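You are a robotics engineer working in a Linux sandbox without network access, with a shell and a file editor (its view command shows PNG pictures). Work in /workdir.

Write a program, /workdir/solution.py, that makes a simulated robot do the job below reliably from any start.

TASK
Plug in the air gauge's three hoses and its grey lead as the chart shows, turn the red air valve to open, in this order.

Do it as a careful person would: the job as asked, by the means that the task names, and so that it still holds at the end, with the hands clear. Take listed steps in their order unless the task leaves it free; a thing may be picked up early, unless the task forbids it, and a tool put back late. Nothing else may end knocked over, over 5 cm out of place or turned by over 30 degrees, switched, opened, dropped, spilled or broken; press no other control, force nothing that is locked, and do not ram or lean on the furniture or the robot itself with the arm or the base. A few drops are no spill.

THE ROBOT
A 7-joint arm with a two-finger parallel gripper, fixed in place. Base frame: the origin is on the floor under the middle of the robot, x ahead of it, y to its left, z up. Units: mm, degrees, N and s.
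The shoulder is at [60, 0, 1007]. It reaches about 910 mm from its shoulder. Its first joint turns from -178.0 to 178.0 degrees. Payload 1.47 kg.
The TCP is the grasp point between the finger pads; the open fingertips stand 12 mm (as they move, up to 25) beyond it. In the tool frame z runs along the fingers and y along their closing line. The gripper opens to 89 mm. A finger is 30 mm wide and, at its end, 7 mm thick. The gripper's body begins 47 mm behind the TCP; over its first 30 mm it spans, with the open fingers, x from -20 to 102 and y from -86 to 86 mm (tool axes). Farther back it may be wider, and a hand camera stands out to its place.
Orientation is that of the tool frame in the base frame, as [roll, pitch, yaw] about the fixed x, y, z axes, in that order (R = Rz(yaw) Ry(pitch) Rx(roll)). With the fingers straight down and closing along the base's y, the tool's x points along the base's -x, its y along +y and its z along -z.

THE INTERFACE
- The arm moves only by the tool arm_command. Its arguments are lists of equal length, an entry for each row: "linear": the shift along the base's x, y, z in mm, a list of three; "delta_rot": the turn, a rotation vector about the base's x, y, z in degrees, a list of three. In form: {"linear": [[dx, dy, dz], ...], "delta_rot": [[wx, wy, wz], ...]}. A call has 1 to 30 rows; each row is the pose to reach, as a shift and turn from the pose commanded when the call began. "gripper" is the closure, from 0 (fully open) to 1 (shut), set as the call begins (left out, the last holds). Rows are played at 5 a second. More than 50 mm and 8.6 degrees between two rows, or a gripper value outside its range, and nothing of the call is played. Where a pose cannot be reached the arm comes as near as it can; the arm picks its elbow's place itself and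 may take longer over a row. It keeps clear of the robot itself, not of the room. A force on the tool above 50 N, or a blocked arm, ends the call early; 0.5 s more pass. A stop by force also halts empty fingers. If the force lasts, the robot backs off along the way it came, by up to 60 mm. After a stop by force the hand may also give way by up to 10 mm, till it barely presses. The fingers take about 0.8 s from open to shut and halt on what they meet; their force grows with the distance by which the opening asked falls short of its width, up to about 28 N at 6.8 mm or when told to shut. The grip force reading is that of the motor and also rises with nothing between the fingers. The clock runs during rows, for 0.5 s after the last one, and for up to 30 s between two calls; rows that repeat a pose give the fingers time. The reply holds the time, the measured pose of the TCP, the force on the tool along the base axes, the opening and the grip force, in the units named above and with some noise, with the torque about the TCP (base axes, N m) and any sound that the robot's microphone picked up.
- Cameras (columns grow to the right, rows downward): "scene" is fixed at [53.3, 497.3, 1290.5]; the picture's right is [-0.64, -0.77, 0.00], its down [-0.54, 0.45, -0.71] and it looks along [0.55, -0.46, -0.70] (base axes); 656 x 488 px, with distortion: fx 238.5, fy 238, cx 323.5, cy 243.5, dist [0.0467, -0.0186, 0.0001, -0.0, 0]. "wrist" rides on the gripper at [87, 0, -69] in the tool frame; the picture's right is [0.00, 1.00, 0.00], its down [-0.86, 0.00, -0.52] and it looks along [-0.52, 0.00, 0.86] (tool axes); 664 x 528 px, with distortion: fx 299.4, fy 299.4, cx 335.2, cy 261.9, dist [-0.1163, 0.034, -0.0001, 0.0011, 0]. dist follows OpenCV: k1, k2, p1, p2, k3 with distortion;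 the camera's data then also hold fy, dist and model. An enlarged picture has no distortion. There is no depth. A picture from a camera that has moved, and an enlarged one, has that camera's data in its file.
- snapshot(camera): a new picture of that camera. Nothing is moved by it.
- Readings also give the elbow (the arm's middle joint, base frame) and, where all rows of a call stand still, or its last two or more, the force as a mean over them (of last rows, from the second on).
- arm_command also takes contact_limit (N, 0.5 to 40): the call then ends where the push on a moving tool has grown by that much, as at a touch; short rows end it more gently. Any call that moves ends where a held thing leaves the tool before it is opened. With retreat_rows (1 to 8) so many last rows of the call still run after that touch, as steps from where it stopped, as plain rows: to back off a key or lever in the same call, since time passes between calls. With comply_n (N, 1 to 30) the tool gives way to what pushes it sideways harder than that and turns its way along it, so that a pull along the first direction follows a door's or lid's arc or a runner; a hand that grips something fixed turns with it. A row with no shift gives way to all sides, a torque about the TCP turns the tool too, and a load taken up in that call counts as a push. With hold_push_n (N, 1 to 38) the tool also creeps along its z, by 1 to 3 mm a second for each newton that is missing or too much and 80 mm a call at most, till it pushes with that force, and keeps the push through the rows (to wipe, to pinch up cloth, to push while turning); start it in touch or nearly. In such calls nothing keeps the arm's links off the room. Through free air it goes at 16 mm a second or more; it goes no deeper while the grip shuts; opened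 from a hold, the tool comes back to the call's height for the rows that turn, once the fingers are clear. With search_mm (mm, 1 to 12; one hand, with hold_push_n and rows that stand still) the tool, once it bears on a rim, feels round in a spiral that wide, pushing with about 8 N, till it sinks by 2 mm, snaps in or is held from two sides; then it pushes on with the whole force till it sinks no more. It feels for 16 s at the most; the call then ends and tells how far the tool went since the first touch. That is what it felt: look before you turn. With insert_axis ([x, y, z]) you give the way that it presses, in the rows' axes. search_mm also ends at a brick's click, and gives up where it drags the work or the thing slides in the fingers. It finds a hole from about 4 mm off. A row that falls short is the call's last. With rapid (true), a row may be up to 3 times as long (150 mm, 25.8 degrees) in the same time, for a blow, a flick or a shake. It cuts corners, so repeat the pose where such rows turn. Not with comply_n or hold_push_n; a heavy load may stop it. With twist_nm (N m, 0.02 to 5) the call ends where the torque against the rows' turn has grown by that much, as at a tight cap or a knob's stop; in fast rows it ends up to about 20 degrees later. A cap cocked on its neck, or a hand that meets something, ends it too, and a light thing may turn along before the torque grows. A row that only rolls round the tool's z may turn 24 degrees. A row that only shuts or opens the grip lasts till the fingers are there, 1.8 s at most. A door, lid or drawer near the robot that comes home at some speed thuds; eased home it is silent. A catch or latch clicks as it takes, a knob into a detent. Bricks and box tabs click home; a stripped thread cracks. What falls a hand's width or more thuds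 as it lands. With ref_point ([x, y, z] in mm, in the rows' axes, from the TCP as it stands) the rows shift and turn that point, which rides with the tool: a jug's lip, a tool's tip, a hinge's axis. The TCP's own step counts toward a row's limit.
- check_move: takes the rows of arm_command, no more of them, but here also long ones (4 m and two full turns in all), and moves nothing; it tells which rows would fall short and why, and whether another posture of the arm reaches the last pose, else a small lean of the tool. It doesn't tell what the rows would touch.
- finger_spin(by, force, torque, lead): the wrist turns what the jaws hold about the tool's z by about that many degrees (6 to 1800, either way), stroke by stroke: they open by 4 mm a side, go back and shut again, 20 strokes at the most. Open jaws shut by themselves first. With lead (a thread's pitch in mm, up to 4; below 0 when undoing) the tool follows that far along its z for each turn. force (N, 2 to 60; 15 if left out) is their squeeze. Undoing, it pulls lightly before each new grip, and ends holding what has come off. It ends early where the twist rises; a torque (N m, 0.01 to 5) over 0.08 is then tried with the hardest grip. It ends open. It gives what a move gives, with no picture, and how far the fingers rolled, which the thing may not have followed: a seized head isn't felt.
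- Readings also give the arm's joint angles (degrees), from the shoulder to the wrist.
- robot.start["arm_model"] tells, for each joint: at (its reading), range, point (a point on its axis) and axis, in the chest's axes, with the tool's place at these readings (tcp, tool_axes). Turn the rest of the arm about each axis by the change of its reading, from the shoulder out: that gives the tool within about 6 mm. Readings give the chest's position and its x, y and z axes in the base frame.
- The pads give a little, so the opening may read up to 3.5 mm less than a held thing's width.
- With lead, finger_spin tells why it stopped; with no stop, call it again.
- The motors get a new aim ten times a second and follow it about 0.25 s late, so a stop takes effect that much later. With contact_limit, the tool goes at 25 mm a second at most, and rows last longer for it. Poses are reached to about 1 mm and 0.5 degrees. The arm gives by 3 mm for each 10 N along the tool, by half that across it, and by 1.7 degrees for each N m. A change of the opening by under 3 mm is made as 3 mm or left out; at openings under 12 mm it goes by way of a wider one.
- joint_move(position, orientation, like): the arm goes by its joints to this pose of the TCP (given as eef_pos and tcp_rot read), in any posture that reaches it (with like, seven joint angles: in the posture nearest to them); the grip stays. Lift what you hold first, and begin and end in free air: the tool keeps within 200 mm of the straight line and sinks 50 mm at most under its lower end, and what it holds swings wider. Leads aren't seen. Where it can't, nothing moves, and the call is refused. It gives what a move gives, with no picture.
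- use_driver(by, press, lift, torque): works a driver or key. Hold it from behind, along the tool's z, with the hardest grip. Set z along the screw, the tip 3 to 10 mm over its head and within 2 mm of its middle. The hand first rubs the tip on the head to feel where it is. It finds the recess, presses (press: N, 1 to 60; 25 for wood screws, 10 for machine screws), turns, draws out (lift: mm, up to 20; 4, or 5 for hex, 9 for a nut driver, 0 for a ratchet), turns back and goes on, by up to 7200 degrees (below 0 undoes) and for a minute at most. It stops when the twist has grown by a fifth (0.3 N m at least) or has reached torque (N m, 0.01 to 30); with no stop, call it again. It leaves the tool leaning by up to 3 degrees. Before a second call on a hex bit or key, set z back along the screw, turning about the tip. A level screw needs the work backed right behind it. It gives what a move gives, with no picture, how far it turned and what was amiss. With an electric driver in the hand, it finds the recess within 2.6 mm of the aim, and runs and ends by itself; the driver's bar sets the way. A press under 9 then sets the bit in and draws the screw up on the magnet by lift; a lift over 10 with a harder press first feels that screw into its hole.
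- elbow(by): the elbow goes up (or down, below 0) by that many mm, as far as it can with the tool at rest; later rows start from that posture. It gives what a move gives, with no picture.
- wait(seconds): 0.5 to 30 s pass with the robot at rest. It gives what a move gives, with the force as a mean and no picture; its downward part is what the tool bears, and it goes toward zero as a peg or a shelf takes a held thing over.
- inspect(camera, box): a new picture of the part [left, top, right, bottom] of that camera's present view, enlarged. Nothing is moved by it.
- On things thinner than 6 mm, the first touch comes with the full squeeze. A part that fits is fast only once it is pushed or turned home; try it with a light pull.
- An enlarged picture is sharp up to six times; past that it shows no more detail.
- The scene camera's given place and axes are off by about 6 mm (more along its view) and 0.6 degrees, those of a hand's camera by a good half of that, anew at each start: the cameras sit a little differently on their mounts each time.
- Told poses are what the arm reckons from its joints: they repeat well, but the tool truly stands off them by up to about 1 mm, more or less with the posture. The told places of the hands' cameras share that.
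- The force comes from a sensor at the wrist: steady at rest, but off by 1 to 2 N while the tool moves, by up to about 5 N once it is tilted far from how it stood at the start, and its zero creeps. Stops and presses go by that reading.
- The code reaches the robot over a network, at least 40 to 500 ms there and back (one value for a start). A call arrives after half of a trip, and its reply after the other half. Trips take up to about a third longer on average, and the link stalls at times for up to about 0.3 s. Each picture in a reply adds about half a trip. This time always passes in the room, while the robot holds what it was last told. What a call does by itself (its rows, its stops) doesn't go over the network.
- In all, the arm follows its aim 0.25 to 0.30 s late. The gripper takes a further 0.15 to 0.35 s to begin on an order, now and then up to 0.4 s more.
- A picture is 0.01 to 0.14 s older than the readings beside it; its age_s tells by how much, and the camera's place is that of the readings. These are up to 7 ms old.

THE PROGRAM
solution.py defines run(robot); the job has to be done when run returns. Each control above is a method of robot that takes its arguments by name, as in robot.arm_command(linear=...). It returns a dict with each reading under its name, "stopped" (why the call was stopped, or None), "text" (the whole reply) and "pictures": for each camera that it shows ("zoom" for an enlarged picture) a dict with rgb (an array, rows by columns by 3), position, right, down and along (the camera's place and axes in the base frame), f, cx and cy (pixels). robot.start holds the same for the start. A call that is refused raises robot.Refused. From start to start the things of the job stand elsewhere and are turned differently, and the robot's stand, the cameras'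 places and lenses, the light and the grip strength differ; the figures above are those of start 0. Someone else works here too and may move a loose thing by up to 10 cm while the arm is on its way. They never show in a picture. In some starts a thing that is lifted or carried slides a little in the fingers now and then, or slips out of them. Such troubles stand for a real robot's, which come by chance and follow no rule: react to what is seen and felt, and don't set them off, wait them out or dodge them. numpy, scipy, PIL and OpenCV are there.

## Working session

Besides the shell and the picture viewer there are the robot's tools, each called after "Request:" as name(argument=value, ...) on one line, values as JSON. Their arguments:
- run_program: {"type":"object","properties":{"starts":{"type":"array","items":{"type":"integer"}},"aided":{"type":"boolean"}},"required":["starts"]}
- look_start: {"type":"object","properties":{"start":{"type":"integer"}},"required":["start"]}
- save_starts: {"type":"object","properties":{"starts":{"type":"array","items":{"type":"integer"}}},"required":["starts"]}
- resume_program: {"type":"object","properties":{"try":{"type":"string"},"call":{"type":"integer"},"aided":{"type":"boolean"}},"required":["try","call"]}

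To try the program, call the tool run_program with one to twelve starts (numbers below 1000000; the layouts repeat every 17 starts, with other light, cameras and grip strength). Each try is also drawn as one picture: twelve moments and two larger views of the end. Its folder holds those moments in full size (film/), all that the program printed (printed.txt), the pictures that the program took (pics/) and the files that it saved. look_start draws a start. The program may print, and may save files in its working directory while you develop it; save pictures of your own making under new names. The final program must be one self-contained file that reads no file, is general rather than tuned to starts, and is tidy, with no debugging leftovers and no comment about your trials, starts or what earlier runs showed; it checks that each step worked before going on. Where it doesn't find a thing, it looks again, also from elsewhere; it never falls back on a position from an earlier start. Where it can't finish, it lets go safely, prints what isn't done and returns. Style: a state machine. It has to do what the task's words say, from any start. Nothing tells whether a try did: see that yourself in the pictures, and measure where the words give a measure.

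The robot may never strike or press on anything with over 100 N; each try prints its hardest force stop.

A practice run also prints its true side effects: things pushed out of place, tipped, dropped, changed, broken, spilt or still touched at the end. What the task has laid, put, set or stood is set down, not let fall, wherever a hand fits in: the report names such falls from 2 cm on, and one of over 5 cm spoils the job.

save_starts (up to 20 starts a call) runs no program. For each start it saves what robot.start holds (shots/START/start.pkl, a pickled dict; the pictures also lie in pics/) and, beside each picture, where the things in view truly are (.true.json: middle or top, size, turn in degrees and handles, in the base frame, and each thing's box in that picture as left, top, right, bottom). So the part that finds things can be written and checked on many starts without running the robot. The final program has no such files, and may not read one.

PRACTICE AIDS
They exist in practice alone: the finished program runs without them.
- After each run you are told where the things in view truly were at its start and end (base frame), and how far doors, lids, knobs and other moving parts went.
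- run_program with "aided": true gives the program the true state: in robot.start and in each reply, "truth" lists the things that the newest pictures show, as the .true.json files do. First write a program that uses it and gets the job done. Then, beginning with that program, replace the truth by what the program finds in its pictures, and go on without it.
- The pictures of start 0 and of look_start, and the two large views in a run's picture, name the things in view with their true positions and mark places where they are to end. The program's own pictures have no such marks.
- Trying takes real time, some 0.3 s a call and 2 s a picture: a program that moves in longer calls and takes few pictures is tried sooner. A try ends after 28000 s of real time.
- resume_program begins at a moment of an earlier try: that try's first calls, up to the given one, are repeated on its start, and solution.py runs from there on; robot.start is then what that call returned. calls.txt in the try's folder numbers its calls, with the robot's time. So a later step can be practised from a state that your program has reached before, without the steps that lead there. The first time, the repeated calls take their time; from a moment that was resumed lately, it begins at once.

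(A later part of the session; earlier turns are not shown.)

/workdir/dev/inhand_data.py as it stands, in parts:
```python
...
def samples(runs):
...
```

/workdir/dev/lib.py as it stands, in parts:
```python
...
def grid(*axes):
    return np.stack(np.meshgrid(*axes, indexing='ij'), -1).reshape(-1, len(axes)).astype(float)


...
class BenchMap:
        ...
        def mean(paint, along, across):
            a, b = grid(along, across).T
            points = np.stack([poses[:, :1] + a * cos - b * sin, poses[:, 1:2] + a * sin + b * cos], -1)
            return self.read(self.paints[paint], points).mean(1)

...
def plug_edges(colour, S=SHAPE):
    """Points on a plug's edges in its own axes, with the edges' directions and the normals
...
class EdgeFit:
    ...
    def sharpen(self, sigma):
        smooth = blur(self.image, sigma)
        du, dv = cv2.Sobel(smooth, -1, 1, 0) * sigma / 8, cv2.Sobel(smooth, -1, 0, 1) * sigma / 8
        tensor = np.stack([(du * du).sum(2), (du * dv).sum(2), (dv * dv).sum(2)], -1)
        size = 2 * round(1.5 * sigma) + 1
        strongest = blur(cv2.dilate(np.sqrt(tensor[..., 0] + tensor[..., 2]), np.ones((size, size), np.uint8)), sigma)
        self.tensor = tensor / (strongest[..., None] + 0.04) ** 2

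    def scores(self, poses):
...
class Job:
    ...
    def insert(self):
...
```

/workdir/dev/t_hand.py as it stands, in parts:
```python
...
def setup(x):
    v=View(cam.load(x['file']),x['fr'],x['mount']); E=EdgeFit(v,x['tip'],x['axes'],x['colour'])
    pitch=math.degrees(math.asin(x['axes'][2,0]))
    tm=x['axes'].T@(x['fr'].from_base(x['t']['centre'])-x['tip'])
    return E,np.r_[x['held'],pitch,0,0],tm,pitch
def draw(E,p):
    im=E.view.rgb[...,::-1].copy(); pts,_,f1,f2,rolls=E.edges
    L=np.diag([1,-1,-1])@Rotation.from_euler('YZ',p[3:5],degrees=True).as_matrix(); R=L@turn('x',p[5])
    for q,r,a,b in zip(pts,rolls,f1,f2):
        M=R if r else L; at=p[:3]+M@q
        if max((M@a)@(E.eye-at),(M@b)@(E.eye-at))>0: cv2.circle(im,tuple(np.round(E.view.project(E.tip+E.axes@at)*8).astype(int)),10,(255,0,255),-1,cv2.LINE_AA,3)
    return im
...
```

```bash
cd /workdir && ls runs/013_start3 | head -60; python3 - <<'E'
import cv2,glob,numpy as np
fs=sorted(glob.glob('runs/013_start3/map*.png'))[:15]
ims=[cv2.imread(f) for f in fs]
print(ims[0].shape)
cv2.imwrite('/tmp/m.png',np.vstack([np.hstack(ims[i:i+3]) for i in range(0,len(ims),3)]))
E
grep -E "^==|TROUBLE|edge" runs/013_start3/log.txt | grep -vE "== (look|choose|let_go|recover|insert|carry)" | cut -c1-220 | head -60
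```

```text
calls.txt
data.pkl
film
film.png
log.txt
map01.png
map02.png
map03.png
map04.png
map05.png
map06.png
map07.png
map08.png
map09.png
map10.png
map11.png
map12.png
map13.png
map14.png
map15.png
map16.png
map17.png
map18.png
map19.png
map20.png
map21.png
map22.png
map23.png
map24.png
map25.png
map26.png
map27.png
map28.png
map29.png
map30.png
map31.png
map32.png
map33.png
map34.png
map35.png
map36.png
map37.png
map38.png
map39.png
map40.png
map41.png
pics
printed.txt
solution.py
(205, 650, 3)
== find_bench
== survey
   edge -261.25 {'supply OUT': ('[-14 -141]', -178, np.float32(0.92)), 'readout AIR': ('[449 -127]', 2, np.float32(0.83)), 'ring gauge IN': ('[-152 -77]', -172, np.float32(0.94)), 'readout A': ('[310 -14]', 8, np.float32
== shift readout A red [310 -14] 8 arc 252.0 [31 8 5] open 18 clutter 0
   edge -261.25 {'supply OUT': ('[-14 -151]', -171, np.float32(0.91)), 'readout AIR': ('[449 -127]', 2, np.float32(0.87)), 'ring gauge IN': ('[-243 -115]', 151, np.float32(0.91)), 'readout A': ('[185 -51]', 27, np.float3
== pick readout A red [185 -51] 27 arc 0 [27 9 5] open 28 clutter 0
!! TROUBLE insert the plug did not take
   edge -261.25 {'supply OUT': ('[-13 -153]', 179, np.float32(0.95)), 'readout AIR': ('[449 -127]', 2, np.float32(0.84)), 'ring gauge IN': ('[-145 -124]', 177, np.float32(0.93)), 'readout A': ('[266 -76]', 62, np.float32
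== pick readout AIR blue [449 -127] 2 arc 0 [2 9 0] open 28 clutter 0
!! TROUBLE insert the plug did not take
   edge -261.25 {'supply OUT': ('[-129 -167]', 144, np.float32(0.92)), 'readout AIR': ('[200 -110]', 82, np.float32(0.92)), 'ring gauge IN': ('[-162 -117]', 166, np.float32(0.93)), 'readout A': ('[275 -73]', 46, np.float
== pick readout B yellow [234 -178] 174 arc 0 [174 9 0] open 28 clutter 0
!! TROUBLE insert the plug did not take
   edge -261.25 {'supply OUT': ('[-129 -167]', 143, np.float32(0.91)), 'readout AIR': ('[200 -110]', 81, np.float32(0.91)), 'ring gauge IN': ('[-162 -117]', 165, np.float32(0.93)), 'readout A': ('[275 -73]', 45, np.float
== pick readout KEY grey [274 -123] -158 arc 0 [202 9 0] open 28 clutter 0
   edge -261.25 {'supply OUT': ('[-129 -167]', 143, np.float32(0.91)), 'readout AIR': ('[200 -110]', 81, np.float32(0.92)), 'ring gauge IN': ('[-162 -117]', 165, np.float32(0.93)), 'readout A': ('[275 -73]', 45, np.float
== pick readout A red [275 -73] 45 arc 0 [45 9 0] open 28 clutter 0
!! TROUBLE insert the plug did not take
   edge -261.25 {'supply OUT': ('[-132 -168]', 135, np.float32(0.92)), 'readout AIR': ('[238 -98]', 59, np.float32(0.93)), 'ring gauge IN': ('[-127 -124]', 161, np.float32(0.94)), 'readout A': ('[290 -110]', 50, np.float
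== pick readout AIR blue [238 -98] 59 arc 0 [59 9 0] open 28 clutter 0
!! TROUBLE insert the plug did not take
   edge -261.25 {'supply OUT': ('[-136 -172]', 145, np.float32(0.91)), 'readout AIR': ('[211 -117]', 76, np.float32(0.92)), 'ring gauge IN': ('[-127 -124]', 159, np.float32(0.93)), 'readout A': ('[290 -110]', 51, np.floa
== pick readout B yellow [302 -192] 138 arc 0 [138 9 0] open 28 clutter 0
   edge -261.25 {'supply OUT': ('[-136 -172]', 145, np.float32(0.92)), 'readout AIR': ('[210 -117]', 77, np.float32(0.91)), 'ring gauge IN': ('[-127 -124]', 159, np.float32(0.93)), 'readout A': ('[290 -110]', 51, np.floa
== pick bore gauge IN yellow [710 -216] 4 arc 0 [4 9 0] open 28 clutter 0
!! TROUBLE insert the plug did not take
   edge -261.25 {'supply OUT': ('[-136 -172]', 145, np.float32(0.93)), 'readout AIR': ('[210 -117]', 77, np.float32(0.9)), 'ring gauge IN': ('[-127 -124]', 159, np.float32(0.93)), 'readout A': ('[290 -110]', 51, np.float
== shift bore gauge IN yellow [446 -113] 96 arc 24.0 [98 0 0] open 18 clutter 0
   edge -261.25 {'supply OUT': ('[-136 -172]', 145, np.float32(0.92)), 'readout AIR': ('[210 -117]', 77, np.float32(0.92)), 'ring gauge IN': ('[-127 -124]', 159, np.float32(0.93)), 'readout A': ('[290 -110]', 51, np.floa
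== pick bore gauge IN yellow [463 -143] 132 arc 0 [132 9 0] open 28 clutter 0
!! TROUBLE insert the plug did not take
   edge -261.25 {'supply OUT': ('[-136 -172]', 145, np.float32(0.92)), 'readout AIR': ('[211 -117]', 76, np.float32(0.92)), 'ring gauge IN': ('[-127 -124]', 159, np.float32(0.93)), 'readout A': ('[290 -110]', 51, np.floa
== pick readout A red [290 -110] 51 arc 0 [51 9 0] open 28 clutter 0
!! TROUBLE insert the plug did not take
   edge -261.25 {'supply OUT': ('[-140 -175]', 151, np.float32(0.92)), 'readout AIR': ('[266 -84]', 47, np.float32(0.95)), 'ring gauge IN': ('[-119 -131]', 163, np.float32(0.93)), 'readout A': ('[320 -145]', 34, np.float
== pick readout AIR blue [266 -84] 47 arc 0 [47 9 0] open 28 clutter 0
!! TROUBLE insert the plug did not take
   edge -261.25 {'supply OUT': ('[-142 -176]', 148, np.float32(0.92)), 'readout AIR': ('[211 -118]', 76, np.float32(0.91)), 'ring gauge IN': ('[-119 -131]', 161, np.float32(0.93)), 'readout A': ('[320 -145]', 34, np.floa
== pick ring gauge IN red [-119 -131] 161 arc 0 [161 9 0] open 28 clutter 0
!! TROUBLE insert the plug did not take
   edge -261.25 {'supply OUT': ('[-143 -176]', 146, np.float32(0.93)), 'readout AIR': ('[255 -155]', 53, np.float32(0.9)), 'ring gauge IN': ('[74 -25]', 73, np.float32(0.96)), 'readout A': ('[320 -146]', 32, np.float32(0
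== pick ring gauge IN red [74 -25] 73 arc 0 [73 9 0] open 28 clutter 2
   edge -261.25 {'supply OUT': ('[-143 -176]', 145, np.float32(0.92)), 'readout AIR': ('[259 -158]', 51, np.float32(0.87)), 'readout A': ('[320 -146]', 33, np.float32(0.91)), 'bore gauge IN': ('[446 -110]', 96, np.float3
== pick supply OUT blue [-143 -176] 145 arc 0 [145 9 0] open 28 clutter 0
!! TROUBLE insert the plug did not take
   edge -261.25 {'supply OUT': ('[-6 -26]', 85, np.float32(0.95)), 'readout AIR': ('[262 -162]', 50, np.float32(0.89)), 'readout A': ('[320 -146]', 33, np.float32(0.92)), 'bore gauge IN': ('[446 -110]', 95, np.float32(0.
== pick supply OUT blue [-6 -26] 85 arc 0 [85 9 0] open 28 clutter 16
   edge -261.25 {'readout AIR': ('[267 -164]', 47, np.float32(0.9)), 'readout A': ('[320 -146]', 32, np.float32(0.92)), 'bore gauge IN': ('[446 -109]', 95, np.float32(0.94)), 'palm button IN': ('[669 -39]', 31, np.float3
== shift bore gauge IN yellow [446 -109] 95 arc 24.0 [98 0 0] open 18 clutter 0
   edge -261.25 {'readout AIR': ('[277 -177]', 40, np.float32(0.88)), 'readout A': ('[318 -150]', 46, np.float32(0.95)), 'bore gauge IN': ('[465 -139]', 130, np.float32(0.93)), 'palm button IN': ('[669 -40]', 30, np.floa
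== pick bore gauge IN yellow [465 -139] 130 arc 0 [130 9 0] open 28 clutter 9
   edge -261.25 {'readout AIR': ('[277 -177]', 40, np.float32(0.89)), 'readout A': ('[318 -151]', 46, np.float32(0.96)), 'palm button IN': ('[670 -40]', 31, np.float32(0.94))}
== pick readout A red [318 -151] 46 arc 0 [46 9 0] open 28 clutter 6
!! TROUBLE insert the plug did not take
   edge -261.25 {'readout AIR': ('[319 -181]', 12, np.float32(0.91)), 'readout A': ('[279 -119]', 77, np.float32(0.92)), 'palm button IN': ('[671 -39]', 31, np.float32(0.94))}
== pick readout AIR blue [319 -181] 12 arc 0 [12 9 0] open 28 clutter 0
!! TROUBLE insert the plug did not take
   edge -261.25 {'readout AIR': ('[203 -115]', 90, np.float32(0.95)), 'readout A': ('[220 -127]', 68, np.float32(0.96)), 'palm button IN': ('[671 -39]', 31, np.float32(0.95))}
== shift readout AIR blue [203 -115] 90 arc 36.0 [82 0 0] open 18 clutter 11
   edge -261.25 {'readout AIR': ('[254 -147]', 74, np.float32(0.93)), 'readout A': ('[267 -163]', 53, np.float32(0.94)), 'palm button IN': ('[671 -39]', 31, np.float32(0.93))}
```

View /tmp/m.png

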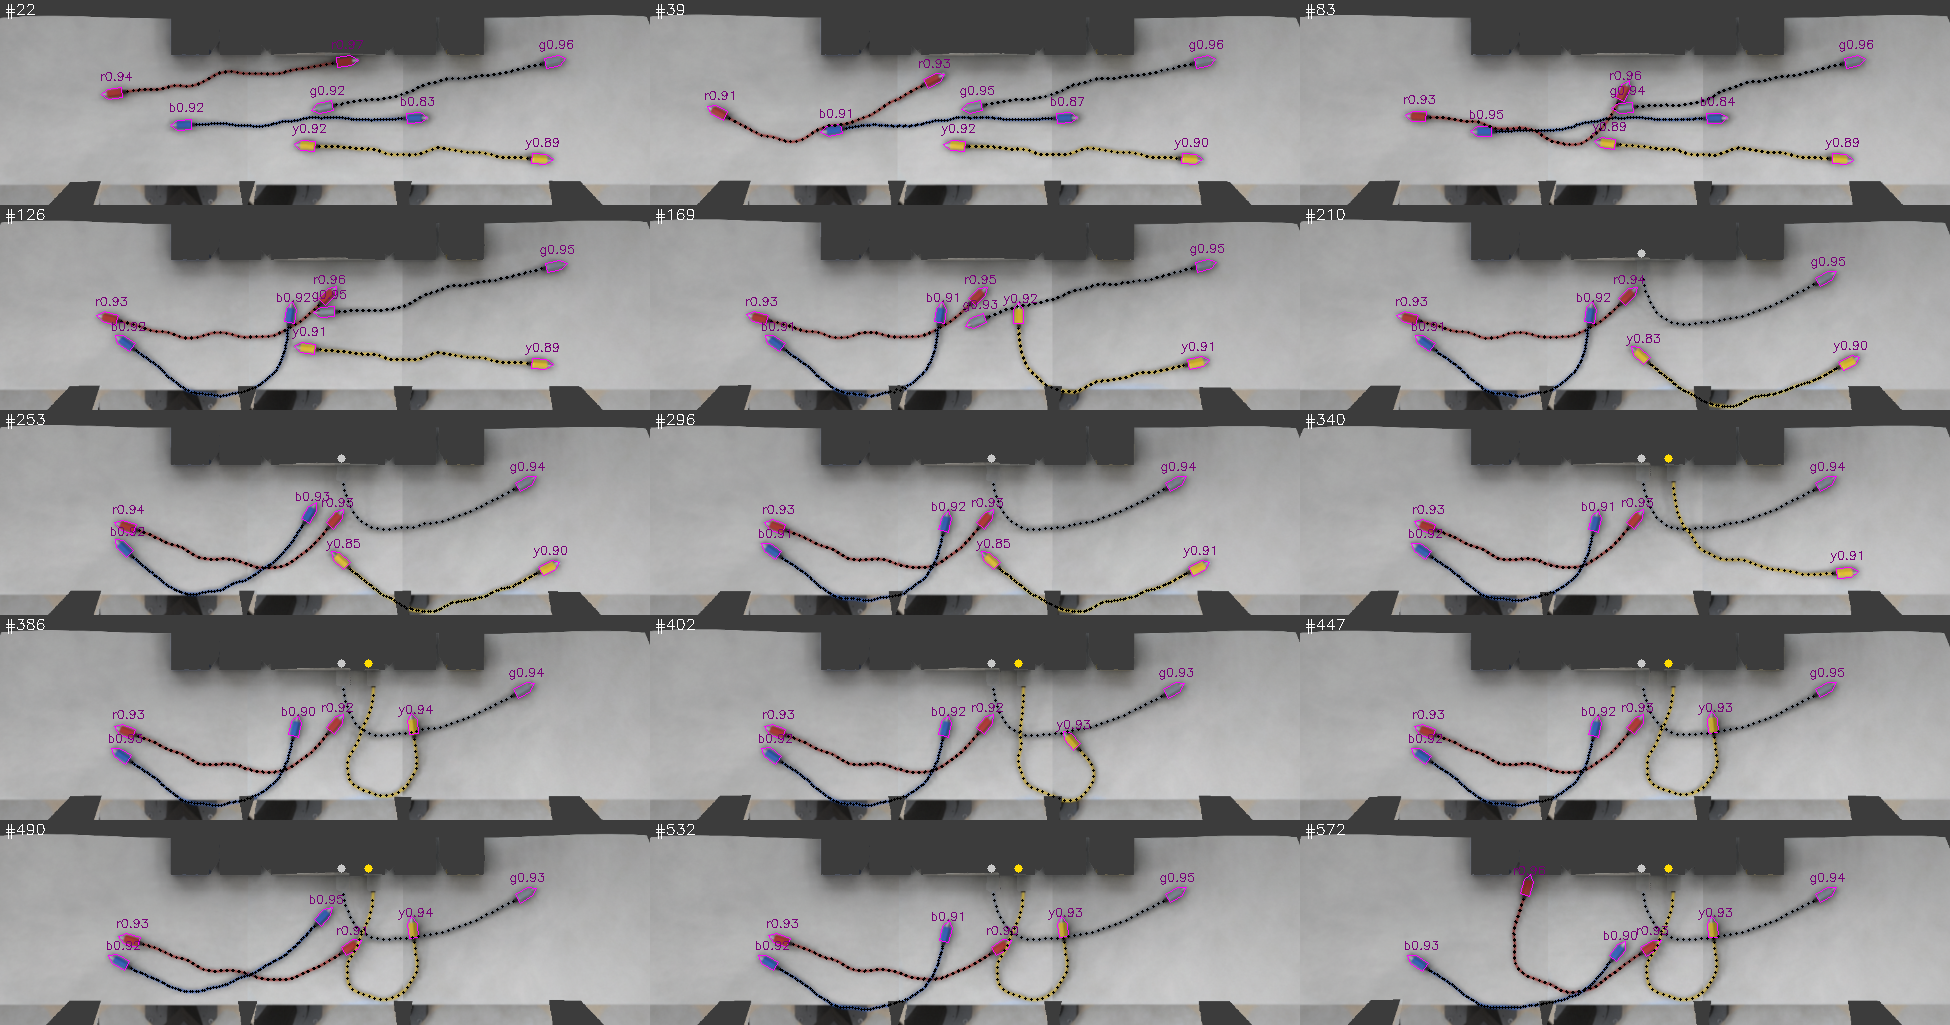

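View /workdir/start0/pics/000_scene.png

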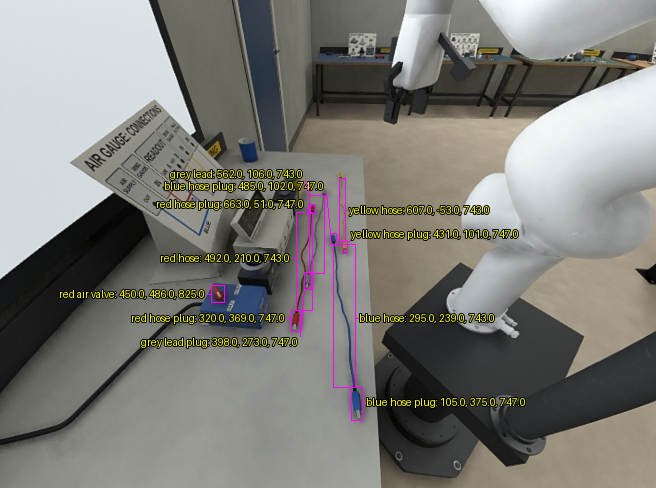

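```bash
cd /workdir && cat dev/t_sock.py | head -40; cat dev/cam.py; python3 dev/ins.py runs/013_start7 runs/013_start6 | cut -c1-230; nproc
```

```text
import sys; sys.path.insert(0,'/workdir/dev')
from lib import *
import pickle,json,time,glob
F=json.load(open('/workdir/dev/frames.json'))
ims=[]
for d in sys.argv[1:]:
    i=int(d.rstrip('/').split('start')[1]); D=pickle.load(open(d+'/data.pkl','rb'))
    h,o=F[str(i%17)]; T=Frame([*o,740],h-90)
    pics=[p for k,p,*_ in D['pics'] if k=='survey']
    f,m=Frame(*D['frame']),np.zeros(6)
    for slack in (30,6,4):
        t=time.time(); f,m,n=fit_bench(pics,f,m,slack)
        print(i,n,np.round(T.from_base(f.to_base([[0,0,0],[550,0,0]]))-[[0,0,0],[550,0,0]],1).tolist(),np.round(m,2),round(time.time()-t,1))
    for p in pics:
        v=View(p,f,m); S=spot_sockets(v,4)
        print('   ',[(k[-5:],np.round((v.on_plane(px,1,0)[0]-[SOCKETS[k],0,40])[[0,2]],1).tolist()) for k,px in S.items()])
        if len(ims)<14: ims.append((v.sample(v.rgb*unhidden(v)[...,None],sheet((-40,0,72),(.4,0,0),(0,0,-.4),1580,150)))[...,::-1])
cv2.imwrite('/tmp/m.png',np.vstack(ims[:8]))
import json,cv2,numpy as np
def load(p):
    p=p[:-4] if p.endswith('.png') else p
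    d=json.load(open(p+'.json'))
    for k in ['position','right','down','along']: d[k]=np.array(d[k],float)
    d['rgb']=cv2.imread(p+'.png')[:,:,::-1].copy()
    return d
def K(d): return np.array([[d['f'],0,d['cx']],[0,d.get('fy',d['f']),d['cy']],[0,0,1.]])
def Rm(d): return np.array([d['right'],d['down'],d['along']])
def ray(d,uv):
    uv=np.array(uv,float).reshape(-1,1,2)
    n=cv2.undistortPointsIter(uv,K(d),np.array(d.get('dist',[0]*5),float),None,None,(3,50,1e-9)).reshape(-1,2)
    r=np.c_[n,np.ones(len(n))]@Rm(d); return r/np.linalg.norm(r,axis=1)[:,None]
def proj(d,P):
    c=(np.array(P,float).reshape(-1,3)-d['position'])@Rm(d).T
    return cv2.projectPoints(c,np.zeros(3),np.zeros(3),K(d),np.array(d.get('dist',[0]*5),float))[0].reshape(-1,2)
def onplane(d,uv,ax,v):
    r=ray(d,uv); t=(v-d['position'][ax])/r[:,ax]; return d['position']+r*t[:,None]
def tri(obs):
    A=np.zeros((3,3));b=np.zeros(3)
    for d,uv in obs:
        r=ray(d,uv)[0];M=np.eye(3)-np.outer(r,r);A+=M;b+=M@d['position']
    P=np.linalg.solve(A,b); return P,[np.round(proj(d,P)[0]-uv,1).tolist() for d,uv in obs]
def rect(d,o,u,v,w,h,res):
    gu,gv=np.meshgrid(np.arange(w)*res,np.arange(h)*res)
    P=np.array(o)+gu[...,None]*np.array(u)+gv[...,None]*np.array(v)
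    m=proj(d,P.reshape(-1,3)).reshape(h,w,2).astype(np.float32)
    return cv2.remap(d['rgb'],m[...,0],m[...,1],cv2.INTER_CUBIC)
runs/013_start7
  #31 A red [339 -47] -2 [-2 9 13] w 15.7 [1.9 0.5 0.5] t90 y2 > [ 1.2 -0.1 -0.1] t90 y1 w15.4 d1 4.0 SRCH max F[-1.3, -28.2, 2.2] ang[89.5, 4.6, 0.2] d9.4 dx2.3 dz0.7  the plug did not take
  #77 AIR blue [439 -133] 0 [0 9 0] w 16.6 [ 2.4 -0.2  0.1] t90 y0 > [ 2.8 -0.7 -4.6] t90 y0 w14.4 d1 -0.3 SRCH max F[0.1, -27.7, 3.2] ang[89.9, 3.8, 3.9] d9.1 dx1.4 dz5.0  the plug did not take
  #123 KEY grey [238 -109] -164 [196 9 0] w 16.3 [-0.5  0.7 -0.1] t89 y0 > [-0.2 -0.9  0.7] t89 y0 w16.3 d1 5.5  max F[-0.8, -14.6, 3.0] ang[89.4, 8.2, 0.1] d11.3 dx0.7 dz-1.0 snap OK
  #177 B yellow [237 -165] 178 [178 9 0] w 16.3 [-0.2 -0.3  3. ] t79 y0 > [-0.4 -0.7  2.5] t79 y1 w16.3 d1 4.4  max F[0.4, -0.9, 0.4] ang[89.9, 9.0, 0.1] d3.9 dx0.1 dz-0.3  the pin did not find t
  #201 AIR blue [282 -171] 33 [33 9 0] w 16.3 [ 2.  0. -0.] t90 y0 > [ 2.5 -0.8  0.4] t90 y0 w16.3 d1 3.5  max F[-1.2, -17.1, -0.4] ang[90.2, 7.3, -1.8] d10.0 dx1.3 dz-2.0 snap OK
  #233 A red [178 -198] 0 [0 9 0] w 16.3 [ 2.8 -0.5 -0.2] t90 y0 > [ 2.7 -0.9 -0.1] t91 y0 w16.3 d1 4.8  max F[0.3, -16.4, 2.5] ang[89.8, 8.3, 0.2] d9.2 dx0.6 dz-1.1 snap OK
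  #270 ring IN red [-121 -66] 150 [150 9 0] w 16.6 [ 0.4 -0.9  0. ] t90 y-1 > [ 1.4 -0.3  0.2] t90 y0 w16.3 d1 4.8  max F[-0.1, -17.2, 3.4] ang[89.9, 8.0, -0.2] d11.3 dx1.3 dz-0.4 snap OK
  #321 B yellow [312 -146] 131 [131 9 0] w 16.3 [ 0.4 -0.7 -0.1] t90 y0 > [ 1.1 -0.8  0.5] t90 y0 w16.3 d1 4.9  max F[-0.9, -17.7, 1.8] ang[89.5, 8.1, 0.3] d10.3 dx1.0 dz-1.2 snap OK
  #362 bore IN yellow [714 -179] 13 [13 9 0] w 16.3 [ 2.8 -0.5  0.1] t90 y1 > [ 2.8 -0.6  1.1] t92 y0 w16.3 d1 -0.6 SRCH max F[-2.0, -17.6, 2.6] ang[89.4, 6.3, -0.2] d9.0 dx0.6 dz-1.9 snap OK
  #405 supply OUT blue [-93 -181] 152 [152 9 0] w 16.3 [ 0.8 -0.  -0.1] t90 y0 > [ 0.9 -0.9 -0.2] t90 y0 w16.3 d1 5.4  max F[1.1, -16.2, 2.2] ang[89.9, 7.7, 0.0] d11.1 dx1.6 dz-0.7 snap OK
  #441 palm button IN grey [643 -4] 40 [40 14 9] w 16.3 [ 2.4 -1.3  0.7] t90 y0 > [1.4 0.6 0.6] t90 y3 w15.4 d1 -0.2 SRCH max F[-2.2, -27.7, 1.2] ang[88.7, 9.5, -3.2] d9.0 dx1.1 dz0.4  the plug did not take
  #488 palm button IN grey [596 -125] 47 [47 9 0] w 16.3 [ 2.7 -0.4  0.1] t90 y0 > [ 1.7 -0.4  0.4] t90 y0 w16.3 d1 5.3  max F[-1.3, -13.8, 1.2] ang[89.8, 8.0, 0.2] d8.0 dx1.0 dz-1.4 snap OK
runs/013_start6
  #77 A red [283 -73] 8 [8 9 0] w 16.8 [ 1.1 -0.1 -0.3] t90 y0 > [ 0.4  0.  -0.5] t90 y-1 w16.8 d1 2.5 SRCH max F[-1.1, -27.9, 2.1] ang[88.6, 5.0, 0.6] d10.6 dx-1.2 dz2.2  the plug did not take
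  #122 AIR blue [404 -110] 3 [3 9 0] w 16.1 [ 0.5 -0.9  0.3] t90 y-3 > [ 0.5 -1.  -0.2] t90 y-3 w16.1 d1 2.4 SRCH max F[-0.2, -26.9, 2.1] ang[89.4, 4.7, 1.5] d11.0 dx-2.2 dz1.8 snap OK
  #163 B yellow [276 -179] -177 [183 9 0] w 16.4 [ 2.1 -0.2 -0.4] t90 y-1 > [ 1.4 -0.8 -0.4] t90 y1 w16.4 d1 0.5 SRCH max F[-2.4, -29.1, 3.4] ang[88.7, 5.4, 1.4] d8.5 dx-1.5 dz3.0  the plug did not take
  #222 KEY grey [176 -174] -173 [187 9 0] w 16.4 [ 1.7  0.2 -0.3] t90 y0 > [ 1.7 -0.7 -0.6] t90 y1 w16.8 d1 1.2 SRCH max F[-1.9, -21.2, 3.0] ang[89.3, 6.3, 1.3] d9.8 dx-0.2 dz1.9 snap OK
  #264 B yellow [358 -23] 94 [94 9 0] w 17.1 [ 4.8  0.1 31.5] t92 y1 >   ost the plug on the wa
  #281 supply OUT blue [-127 -67] 140 [140 9 0] w 15.0 [2.2 0.1 0.3] t90 y2 > [ 2.3  0.5 -0.4] t90 y2 w15.0 d1 1.3 SRCH max F[0.0, -27.1, 2.8] ang[90.2, 3.0, 0.1] d8.5 dx-0.1 dz2.9  the plug did not take
  #339 A red [290 -139] 15 [15 9 0] w 16.4 [ 0.7  0.2 -0.4] t90 y0 > [ 0.5 -0.7  0.4] t90 y0 w16.4 d1 1.7 SRCH max F[-1.2, -28.0, 3.1] ang[89.5, 5.0, 1.0] d10.3 dx0.0 dz2.4  the plug did not take
  #399 supply OUT blue [2 -121] 114 [115 9 0] w 16.4 [ 1.9 -0.6  0.6] t88 y0 > [ 2.7 -0.3  1.1] t88 y1 w16.4 d1 1.5 SRCH max F[0.5, -31.2, 4.4] ang[90.7, 6.2, -0.2] d9.2 dx-0.4 dz2.3  the plug did not take
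  #442 A red [295 -128] 45 [45 9 0] w 16.4 [ 1.  -0.1 -0.5] t90 y0 > [ 1.3 -0.2  1. ] t92 y0 w16.4 d1 4.2  max F[-0.4, -17.9, 2.8] ang[89.5, 7.6, 0.3] d10.0 dx-0.5 dz-0.2 snap OK
  #479 ring IN red [-132 -111] 157 [157 9 0] w 16.4 [ 1.5  0.1 -0.4] t90 y0 > [ 1.5 -0.  -0.2] t90 y0 w16.8 d1 0.7 SRCH max F[-0.3, -30.9, 5.4] ang[89.8, 5.3, 0.2] d9.2 dx-0.3 dz3.0  the plug did not take
  #521 ring IN red [1 -151] 128 [128 9 0] w 16.8 [1.8 0.3 0.8] t85 y1 > [ 1.3 -0.1  0.9] t85 y0 w16.8 d1 3.7 SRCH max F[-0.6, -31.7, 5.3] ang[89.8, 6.0, 0.4] d9.0 dx0.0 dz0.4  the plug did not take
  #561 ring IN red [-6 -164] 134 [134 9 0] w 16.8 [ 1.5 -0.5  0.6] t85 y0 > [ 1.7 -0.2  0.8] t85 y1 w16.8 d1 0.7 SRCH max F[-0.3, -28.6, 3.6] ang[89.9, 5.5, 0.6] d7.2 dx0.0 dz3.0  OK
  #598 supply OUT blue [29 -114] 140 [140 9 0] w 16.4 [ 2.7 -0.3 -0.4] t90 y0 > [ 2.2 -0.9  0. ] t90 y0 w16.4 d1 0.2 SRCH max F[-0.3, -27.2, 3.7] ang[90.3, 5.1, -0.4] d8.4 dx-0.2 dz3.3  OK
  #652 B yellow [382 -103] 120 [120 9 0] w 16.4 [ 2.3 -0.  -0.5] t89 y-1 > [ 1.6 -0.4  0.5] t89 y0 w16.4 d1 1.1 SRCH max F[-2.7, -29.7, 2.4] ang[89.0, 5.7, 1.9] d7.8 dx-1.7 dz2.4  the plug did not take
  #715 bore IN yellow [591 -190] 45 [45 9 0] w 16.8 [ 1.4 -0.5  0.5] t91 y1 > [1.1 0.  0.4] t91 y0 w16.4 d1 3.5  max F[-5.6, -16.5, -1.6] ang[90.4, 7.1, -3.3] d9.7 dx0.9 dz0.4 snap OK
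  #756 B yellow [360 -113] 82 [82 9 0] w 16.4 [ 2.  -0.5  0.5] t88 y0 > [ 1.4 -0.4 -0.1] t89 y0 w16.4 d1 0.9 SRCH max F[-2.6, -27.6, 3.7] ang[89.2, 5.6, 1.5] d7.8 dx-0.4 dz3.1  the plug did not take
  #798 B yellow [353 -115] 93 [93 9 0] w 16.1 [ 1.3 -0.7  0.3] t90 y-2 > [ 1.4 -1.5  0.5] t90 y-2 w16.1 d1 0.7 SRCH max F[-1.3, -28.5, 2.4] ang[89.4, 4.1, 1.5] d9.3 dx-1.3 dz1.8  the plug did not take
  #844 B yellow [356 -114] 90 [90 9 0] w 16.4 [1.4 0.2 0.4] t91 y0 > [ 1.1  0.5 -0.4] t90 y0 w16.4 d1 2.1  max F[-2.2, -27.1, 2.5] ang[89.6, 7.0, -0.8] d10.3 dx-0.4 dz4.4  the plug did not take
  #902 palm button IN grey [541 -117] 46 [46 9 0] w 16.4 [ 0.8 -0.8 -0.5] t90 y-1 > [ 0.9 -0.2  0.2] t90 y0 w16.4 d1 1.9 SRCH max F[-3.4, -17.1, 2.2] ang[90.1, 6.5, -9.2] d9.9 dx0.0 dz2.5 snap OK
  #960 B yellow [263 -211] 140 [140 9 0] w 16.4 [ 2.   0.1 -0.6] t90 y0 > [ 2.1 -0.2  0.2] t90 y0 w16.4 d1 1.4 SRCH max F[-1.8, -29.3, 2.0] ang[89.3, 5.4, 1.0] d9.2 dx-0.6 dz2.2  the plug did not take
  #1005 B yellow [357 -114] 90 [90 9 0] w 16.4 [ 1.2 -0.4 -0.7] t89 y0 > [ 1.3 -0.  -0.4] t89 y0 w16.4 d1 1.1 SRCH max F[-1.9, -28.4, 2.3] ang[89.2, 5.3, 0.8] d8.3 dx-1.3 dz2.9  the plug did not take
  #1053 B yellow [358 -114] 90 [90 9 0] w 16.4 [ 2.  -0.4 -0.5] t89 y-1 > [ 1.8 -0.2  0.7] t88 y0 w16.4 d1 0.7 SRCH max F[-2.6, -29.0, 3.6] ang[89.2, 5.3, 1.1] d8.0 dx-0.8 dz2.7  the plug did not take
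  #1097 B yellow [356 -114] 90 [90 9 0] w 16.4 [1.2 0.2 0.6] t89 y0 > [ 1.3 -0.1 -0.6] t89 y0 w16.4 d1 0.1 SRCH max F[-3.0, -27.4, 4.4] ang[89.9, 5.4, 1.3] d7.8 dx-0.2 dz2.7  the plug did not take
  #1143 B yellow [359 -115] 89 [89 9 0] w 16.4 [ 2.  -0.6 -0.5] t89 y1 > [ 1.  -0.3  0.2] t89 y0 w16.4 d1 0.7 SRCH max F[-2.5, -31.4, 3.3] ang[89.4, 4.9, 1.7] d8.8 dx-0.7 dz2.4  the plug did not take
  #1192 B yellow [356 -115] 89 [89 9 0] w 16.8 [ 1.8 -0.4 -0.2] t89 y0 > [ 2.  -0.3 -0.2] t89 y0 w16.4 d1 1.3 SRCH max F[-2.8, -27.3, 4.3] ang[89.4, 5.4, 1.9] d7.9 dx-0.5 dz2.8  the plug did not take
  #1235 B yellow [357 -115] 90 [90 9 0] w 16.4 [ 2.1  0.2 -0.5] t89 y-1 > [ 1.1 -0.3  0.1] t89 y0 w16.4 d1 1.4 SRCH max F[-1.7, -27.1, 3.4] ang[89.2, 6.2, 1.4] d8.2 dx-0.5 dz3.1  the plug did not take
  #1277 B yellow [357 -113] 90 [90 9 0] w 16.4 [ 1.5  0.1 -0.3] t89 y0 > [ 1.9 -0.1 -0.3] t89 y0 w16.4 d1 0.1 SRCH max F[-1.3, -27.2, 1.2] ang[89.1, 5.3, 0.7] d7.9 dx-1.1 dz2.8  the plug did not take
  #1321 B yellow [358 -114] 90 [90 9 0] w 16.8 [ 1.8  0.4 -0.3] t89 y-1 > [ 1.9  0.4 -0.5] t89 y0 w16.4 d1 0.6 SRCH max F[-2.5, -30.8, 3.1] ang[88.9, 4.8, 1.0] d8.0 dx-0.2 dz3.0  OK
2
```

```bash
cd /workdir && python3 - <<'E'
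import sys; sys.path.insert(0,'dev')
from t_hand import *
S=samples(sorted(glob.glob('/workdir/runs/013*'))); ims=[]
for s,n in [(7,76),(7,122),(6,76),(3,176)]:
    x=min((x for x in S if 'start%d/'%s in x['file']),key=lambda x:abs(x['n']-n))
    im=cv2.imread(x['file']); print(im.shape,x['file'],x['opening'],x['t'])
    ims.append(cv2.resize(im[:,170:500],None,fx=1.5,fy=1.5,interpolation=cv2.INTER_CUBIC))
cv2.imwrite('/tmp/z.png',np.hstack(ims))
E
```

```text
(524, 664, 3) /workdir/runs/013_start7/pics/096_zoom.png 16.6 {'name': 'blue hose plug', 'centre': [598.0, 11.0, 747.0], 'size': [17.0, 14.0, 52.0], 'yaw': 46.0, 'tilt': 90, 'foot_top_z': [740.0, 754.0]}
(524, 664, 3) /workdir/runs/013_start7/pics/150_zoom.png 16.3 {'name': 'grey lead plug', 'centre': [471.0, 171.0, 747.0], 'size': [17.0, 14.0, 52.0], 'yaw': 61.0, 'tilt': 89, 'foot_top_z': [740.0, 755.0]}
(524, 664, 3) /workdir/runs/013_start6/pics/098_zoom.png 16.8 {'name': 'red hose plug', 'centre': [309.0, 491.0, 747.0], 'size': [17.0, 14.0, 52.0], 'yaw': 98.0, 'tilt': 90, 'foot_top_z': [740.0, 755.0]}
(524, 664, 3) /workdir/runs/013_start3/pics/211_zoom.png 16.7 {'name': 'grey lead plug', 'centre': [487.0, 136.0, 747.0], 'size': [17.0, 14.0, 52.0], 'yaw': 67.0, 'tilt': 90, 'foot_top_z': [740.0, 755.0]}
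```

View /tmp/z.png

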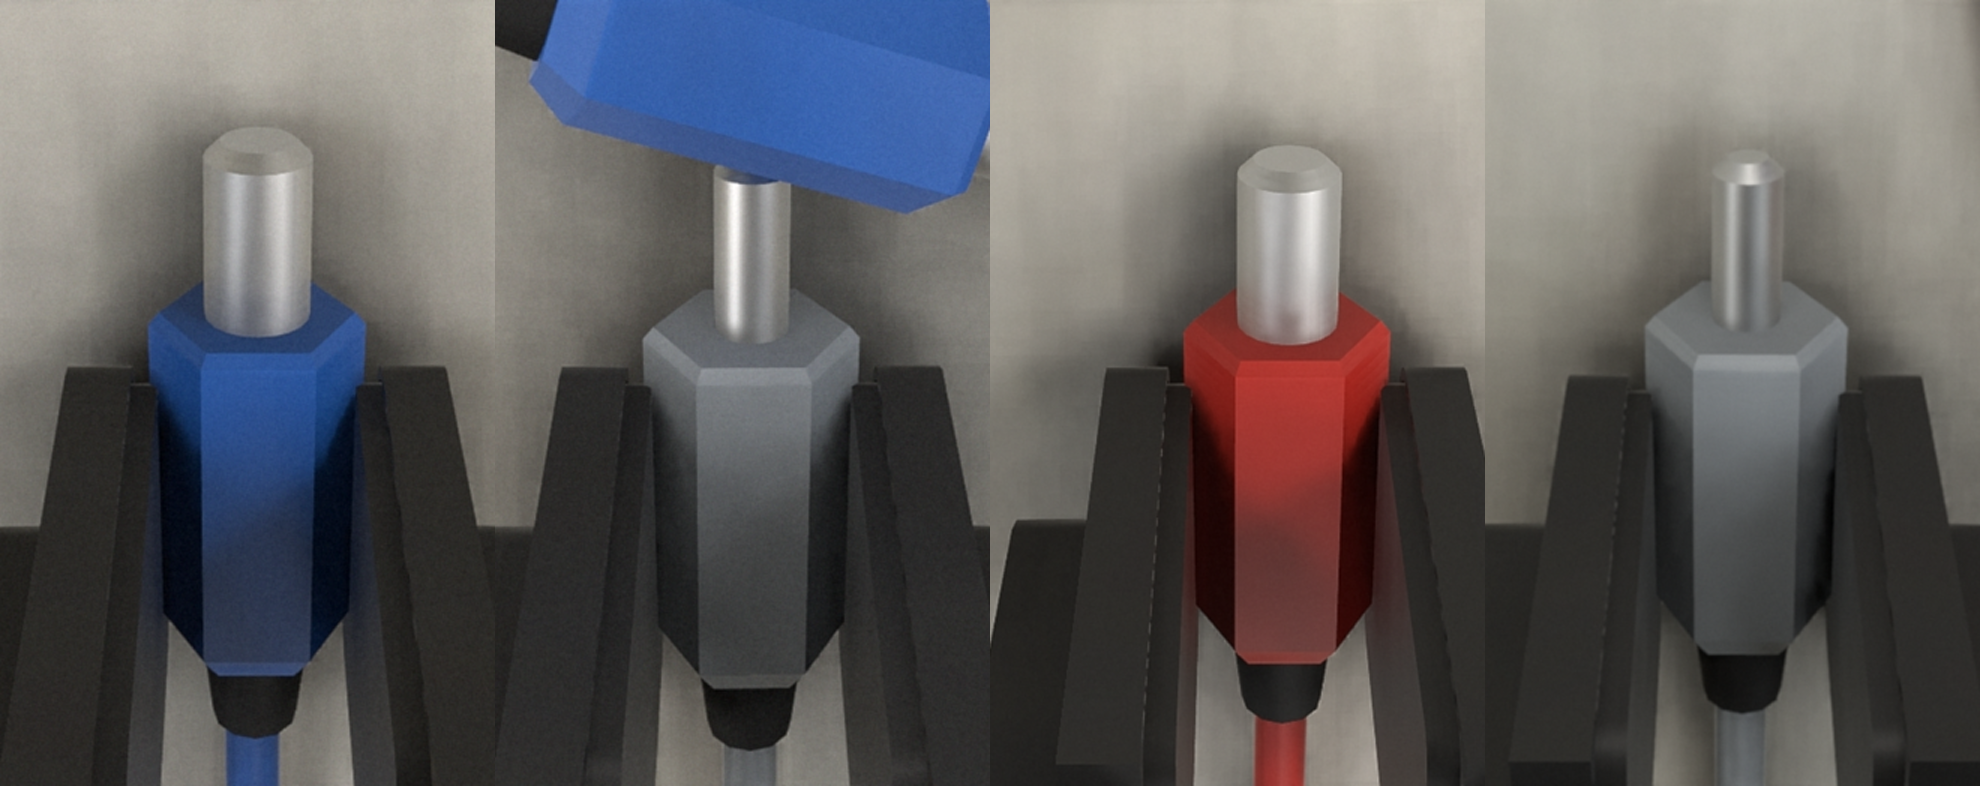

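```bash
cd /workdir && cat > dev/t_shape.py <<'E'
import sys; sys.path.insert(0,'/workdir/dev')
from t_hand import *
import lib
S=samples(sorted(glob.glob('/workdir/runs/013*')))
S=[x for x in S if x['state']=='pick' and x['opening']>16 and abs(x['t']['tilt']-90)<1.5 and x['t']['centre'][2]<749]
import random; random.seed(1); random.shuffle(S); S=S[:24]
items=[]
def local(E,p,sig,spread,it=10,seed=0):
    E.sharpen(sig); rng=np.random.default_rng(seed)
    deeper=(p[:3]-E.eye)/np.linalg.norm(p[:3]-E.eye); M=np.eye(6); M[:3,:3]=[np.cross((0,1,0),deeper),deeper,(0,1,0)]
    for k in range(it):
        st=rng.normal(size=(50,6))*(0.4,1.5,0.3,2.5,1,5)@M; T=p+np.r_[st,-st]*spread*0.9**k
        p=T[np.argsort(-E.scores(T))[:10]].mean(0)
    return p
for x in S:
    E,g,tm,pitch=setup(x); E.sharpen(3)
    P=g+grid(np.arange(-3,5.1,.5),np.arange(-2,2.1,.5),(-2,0,2),(0,),(0,),(0,)); p=P[np.argmax(E.scores(P))]
    p=local(E,p,2.5,0.6); p=local(E,p,1.5,0.3); items.append([E,p,x,tm,pitch])
SH=dict(lib.SHAPE); names=[k for k in SH if k!='R']
for rnd in range(7):
    for k in names:
        vals=SH[k]+np.arange(-0.6,0.61,0.1); tot=[]
        for v in vals:
            ed={c:plug_edges(c,dict(SH,**{k:v})) for c in ('grey','x')}; s=0
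            for E,p,x,*_ in items: E.edges=ed['grey' if x['colour']=='grey' else 'x']; s+=E.scores(p[None])[0]
            tot.append(s)
        SH[k]=round(float(vals[np.argmax(tot)]),2)
    for it in items:
        it[0].edges=plug_edges(it[2]['colour'],SH); it[1]=local(it[0],it[1],1.5,0.3,seed=rnd)
    print(rnd,SH,np.mean([E.scores(p[None])[0] for E,p,*_ in items]),flush=True)
ims=[]
for E,p,x,tm,pitch in sorted(items,key=lambda i:i[2]['file']):
    print(x['file'][-26:],x['colour'],np.round(p[:3]-tm,1),np.round(p[3]-pitch,1),np.round(p[4:],1),np.round(p[:3],1),round(E.scores(p[None])[0],2))
    ims.append(cv2.resize(draw(E,p)[:,200:470],None,fx=1.7,fy=1.7,interpolation=cv2.INTER_CUBIC))
cv2.imwrite('/tmp/m.png',np.hstack(ims[::6]))
E
time python3 dev/t_shape.py
```

```text
0 {'R': 8.5, 'c': 1.0, 'cr': 1.0, 'back': -15.9, 'pin': 4.1, 'gpin': 2.85, 'tip': 26.1, 'tc': 1.4, 'tr': 1.6, 'b0': 4.9, 'b1': 3.4, 'bend': -25.9} 0.6222300112774782
1 {'R': 8.5, 'c': 1.0, 'cr': 0.9, 'back': -15.7, 'pin': 4.1, 'gpin': 2.85, 'tip': 26.1, 'tc': 1.3, 'tr': 1.5, 'b0': 5.1, 'b1': 3.4, 'bend': -25.9} 0.6310670932680839
2 {'R': 8.5, 'c': 1.0, 'cr': 0.8, 'back': -15.6, 'pin': 4.1, 'gpin': 2.85, 'tip': 26.1, 'tc': 1.3, 'tr': 1.4, 'b0': 5.1, 'b1': 3.4, 'bend': -25.9} 0.6376988792427506
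3 {'R': 8.5, 'c': 1.1, 'cr': 0.8, 'back': -15.6, 'pin': 4.1, 'gpin': 2.85, 'tip': 26.1, 'tc': 1.3, 'tr': 1.3, 'b0': 5.1, 'b1': 3.4, 'bend': -25.9} 0.6418800767326202
4 {'R': 8.5, 'c': 1.1, 'cr': 0.8, 'back': -15.6, 'pin': 4.1, 'gpin': 2.85, 'tip': 26.1, 'tc': 1.3, 'tr': 1.2, 'b0': 5.1, 'b1': 3.4, 'bend': -25.9} 0.642178931842505
5 {'R': 8.5, 'c': 1.1, 'cr': 0.8, 'back': -15.6, 'pin': 4.1, 'gpin': 2.85, 'tip': 26.1, 'tc': 1.3, 'tr': 1.2, 'b0': 5.1, 'b1': 3.4, 'bend': -25.9} 0.6422327432846999
6 {'R': 8.5, 'c': 1.1, 'cr': 0.8, 'back': -15.6, 'pin': 4.1, 'gpin': 2.85, 'tip': 26.1, 'tc': 1.3, 'tr': 1.2, 'b0': 5.1, 'b1': 3.4, 'bend': -25.9} 0.6420650778499816
3_start1/pics/260_zoom.png blue [ 0.5 -0.  -0.4] 1.3 [-0.2  0.2] [ 9.8  0.3 -3.3] 0.68
3_start1/pics/315_zoom.png red [-0.7  0.9 -0.8] 1.0 [ 0.4 -1.4] [ 6.9  0.5 -4.1] 0.68
3_start1/pics/385_zoom.png blue [-0.1  0.6 -0.7] 1.4 [-0.  -0.2] [ 6.9  1.  -4.1] 0.67
3_start3/pics/163_zoom.png yellow [-2.6  1.1  0.6] 1.1 [-0.2 -0.1] [ 7.4  1.2 -2.3] 0.68
3_start3/pics/211_zoom.png grey [-2.3  0.3  0.3] 1.0 [-0.4 -0.4] [ 7.2  0.8 -2.4] 0.59
3_start3/pics/256_zoom.png red [-0.   0.9  1. ] 1.3 [ 0.1 -0.2] [ 6.7 -0.  -2.2] 0.64
3_start3/pics/506_zoom.png red [0.6 1.1 1.2] 1.2 [ 0.2 -0.2] [ 7.5  0.4 -2.1] 0.68
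3_start3/pics/636_zoom.png red [ 2.5 -0.9  2.8] 5.0 [ 1.  -4.8] [ 9.2 -2.1 -0.6] 0.12
3_start3/pics/675_zoom.png blue [-2.1  1.9  0.9] 1.3 [0.4 0.2] [ 7.5  1.6 -2.1] 0.67
3_start3/pics/851_zoom.png blue [ 1.  -0.   0.9] 1.0 [-0.1 -0. ] [ 7.3 -0.6 -2.5] 0.71
3_start3/pics/989_zoom.png grey [1.  1.5 0.7] 1.0 [-0. -1.] [ 6.5  0.2 -0.6] 0.63
_start6/pics/1070_zoom.png yellow [-1.   0.4  0.9] 2.5 [ 0.3 -0.7] [ 7.   0.8 -2. ] 0.68
_start6/pics/1119_zoom.png yellow [-1.6  0.1  0.7] 2.9 [-0.2  0.5] [ 7.6  0.5 -2.1] 0.67
_start6/pics/1304_zoom.png yellow [-1.5  1.1  0.6] 2.8 [-0.1  0.3] [ 7.6  0.9 -2. ] 0.68
_start6/pics/1391_zoom.png yellow [-1.4  0.9  0.5] 2.5 [-0.2  0.6] [ 7.1  0.5 -2.7] 0.68
3_start6/pics/150_zoom.png blue [-0.2  1.   1.8] 1.7 [-2.8  9. ] [7.  1.9 2.3] 0.68
3_start6/pics/196_zoom.png yellow [-2. -1.  1.] 1.3 [-0.  -0.6] [ 6.3 -0.8 -2. ] 0.69
3_start6/pics/774_zoom.png yellow [-1.2  0.4  1.8] 0.7 [0.6 1.2] [ 6.9  0.9 -1.9] 0.69
3_start6/pics/859_zoom.png yellow [-1.5  0.7  1.4] 1.3 [-2.2 11.6] [5.6 1.4 1.3] 0.64
3_start7/pics/271_zoom.png red [-1.5  0.8 -1.2] 1.3 [ 0.4 -0. ] [ 7.5  1.2 -4.5] 0.67
3_start7/pics/311_zoom.png red [-0.3 -1.9 -0.6] 1.4 [-0.1  0.1] [ 6.5 -1.  -4.2] 0.67
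3_start7/pics/453_zoom.png blue [-0.6 -1.1 -0.6] 1.2 [0.3 0. ] [ 6.9 -1.  -3.9] 0.66
3_start7/pics/490_zoom.png grey [-1.8 -0.5 -0.8] 1.8 [ 0.3 -8.4] [7.4 0.7 0. ] 0.63
3_start7/pics/539_zoom.png grey [-1.8 -0.1 -0.6] 1.2 [0.2 0.4] [ 8.5  0.4 -3.8] 0.6
real	0m26.425s
user	0m26.198s
sys	0m0.365s
```

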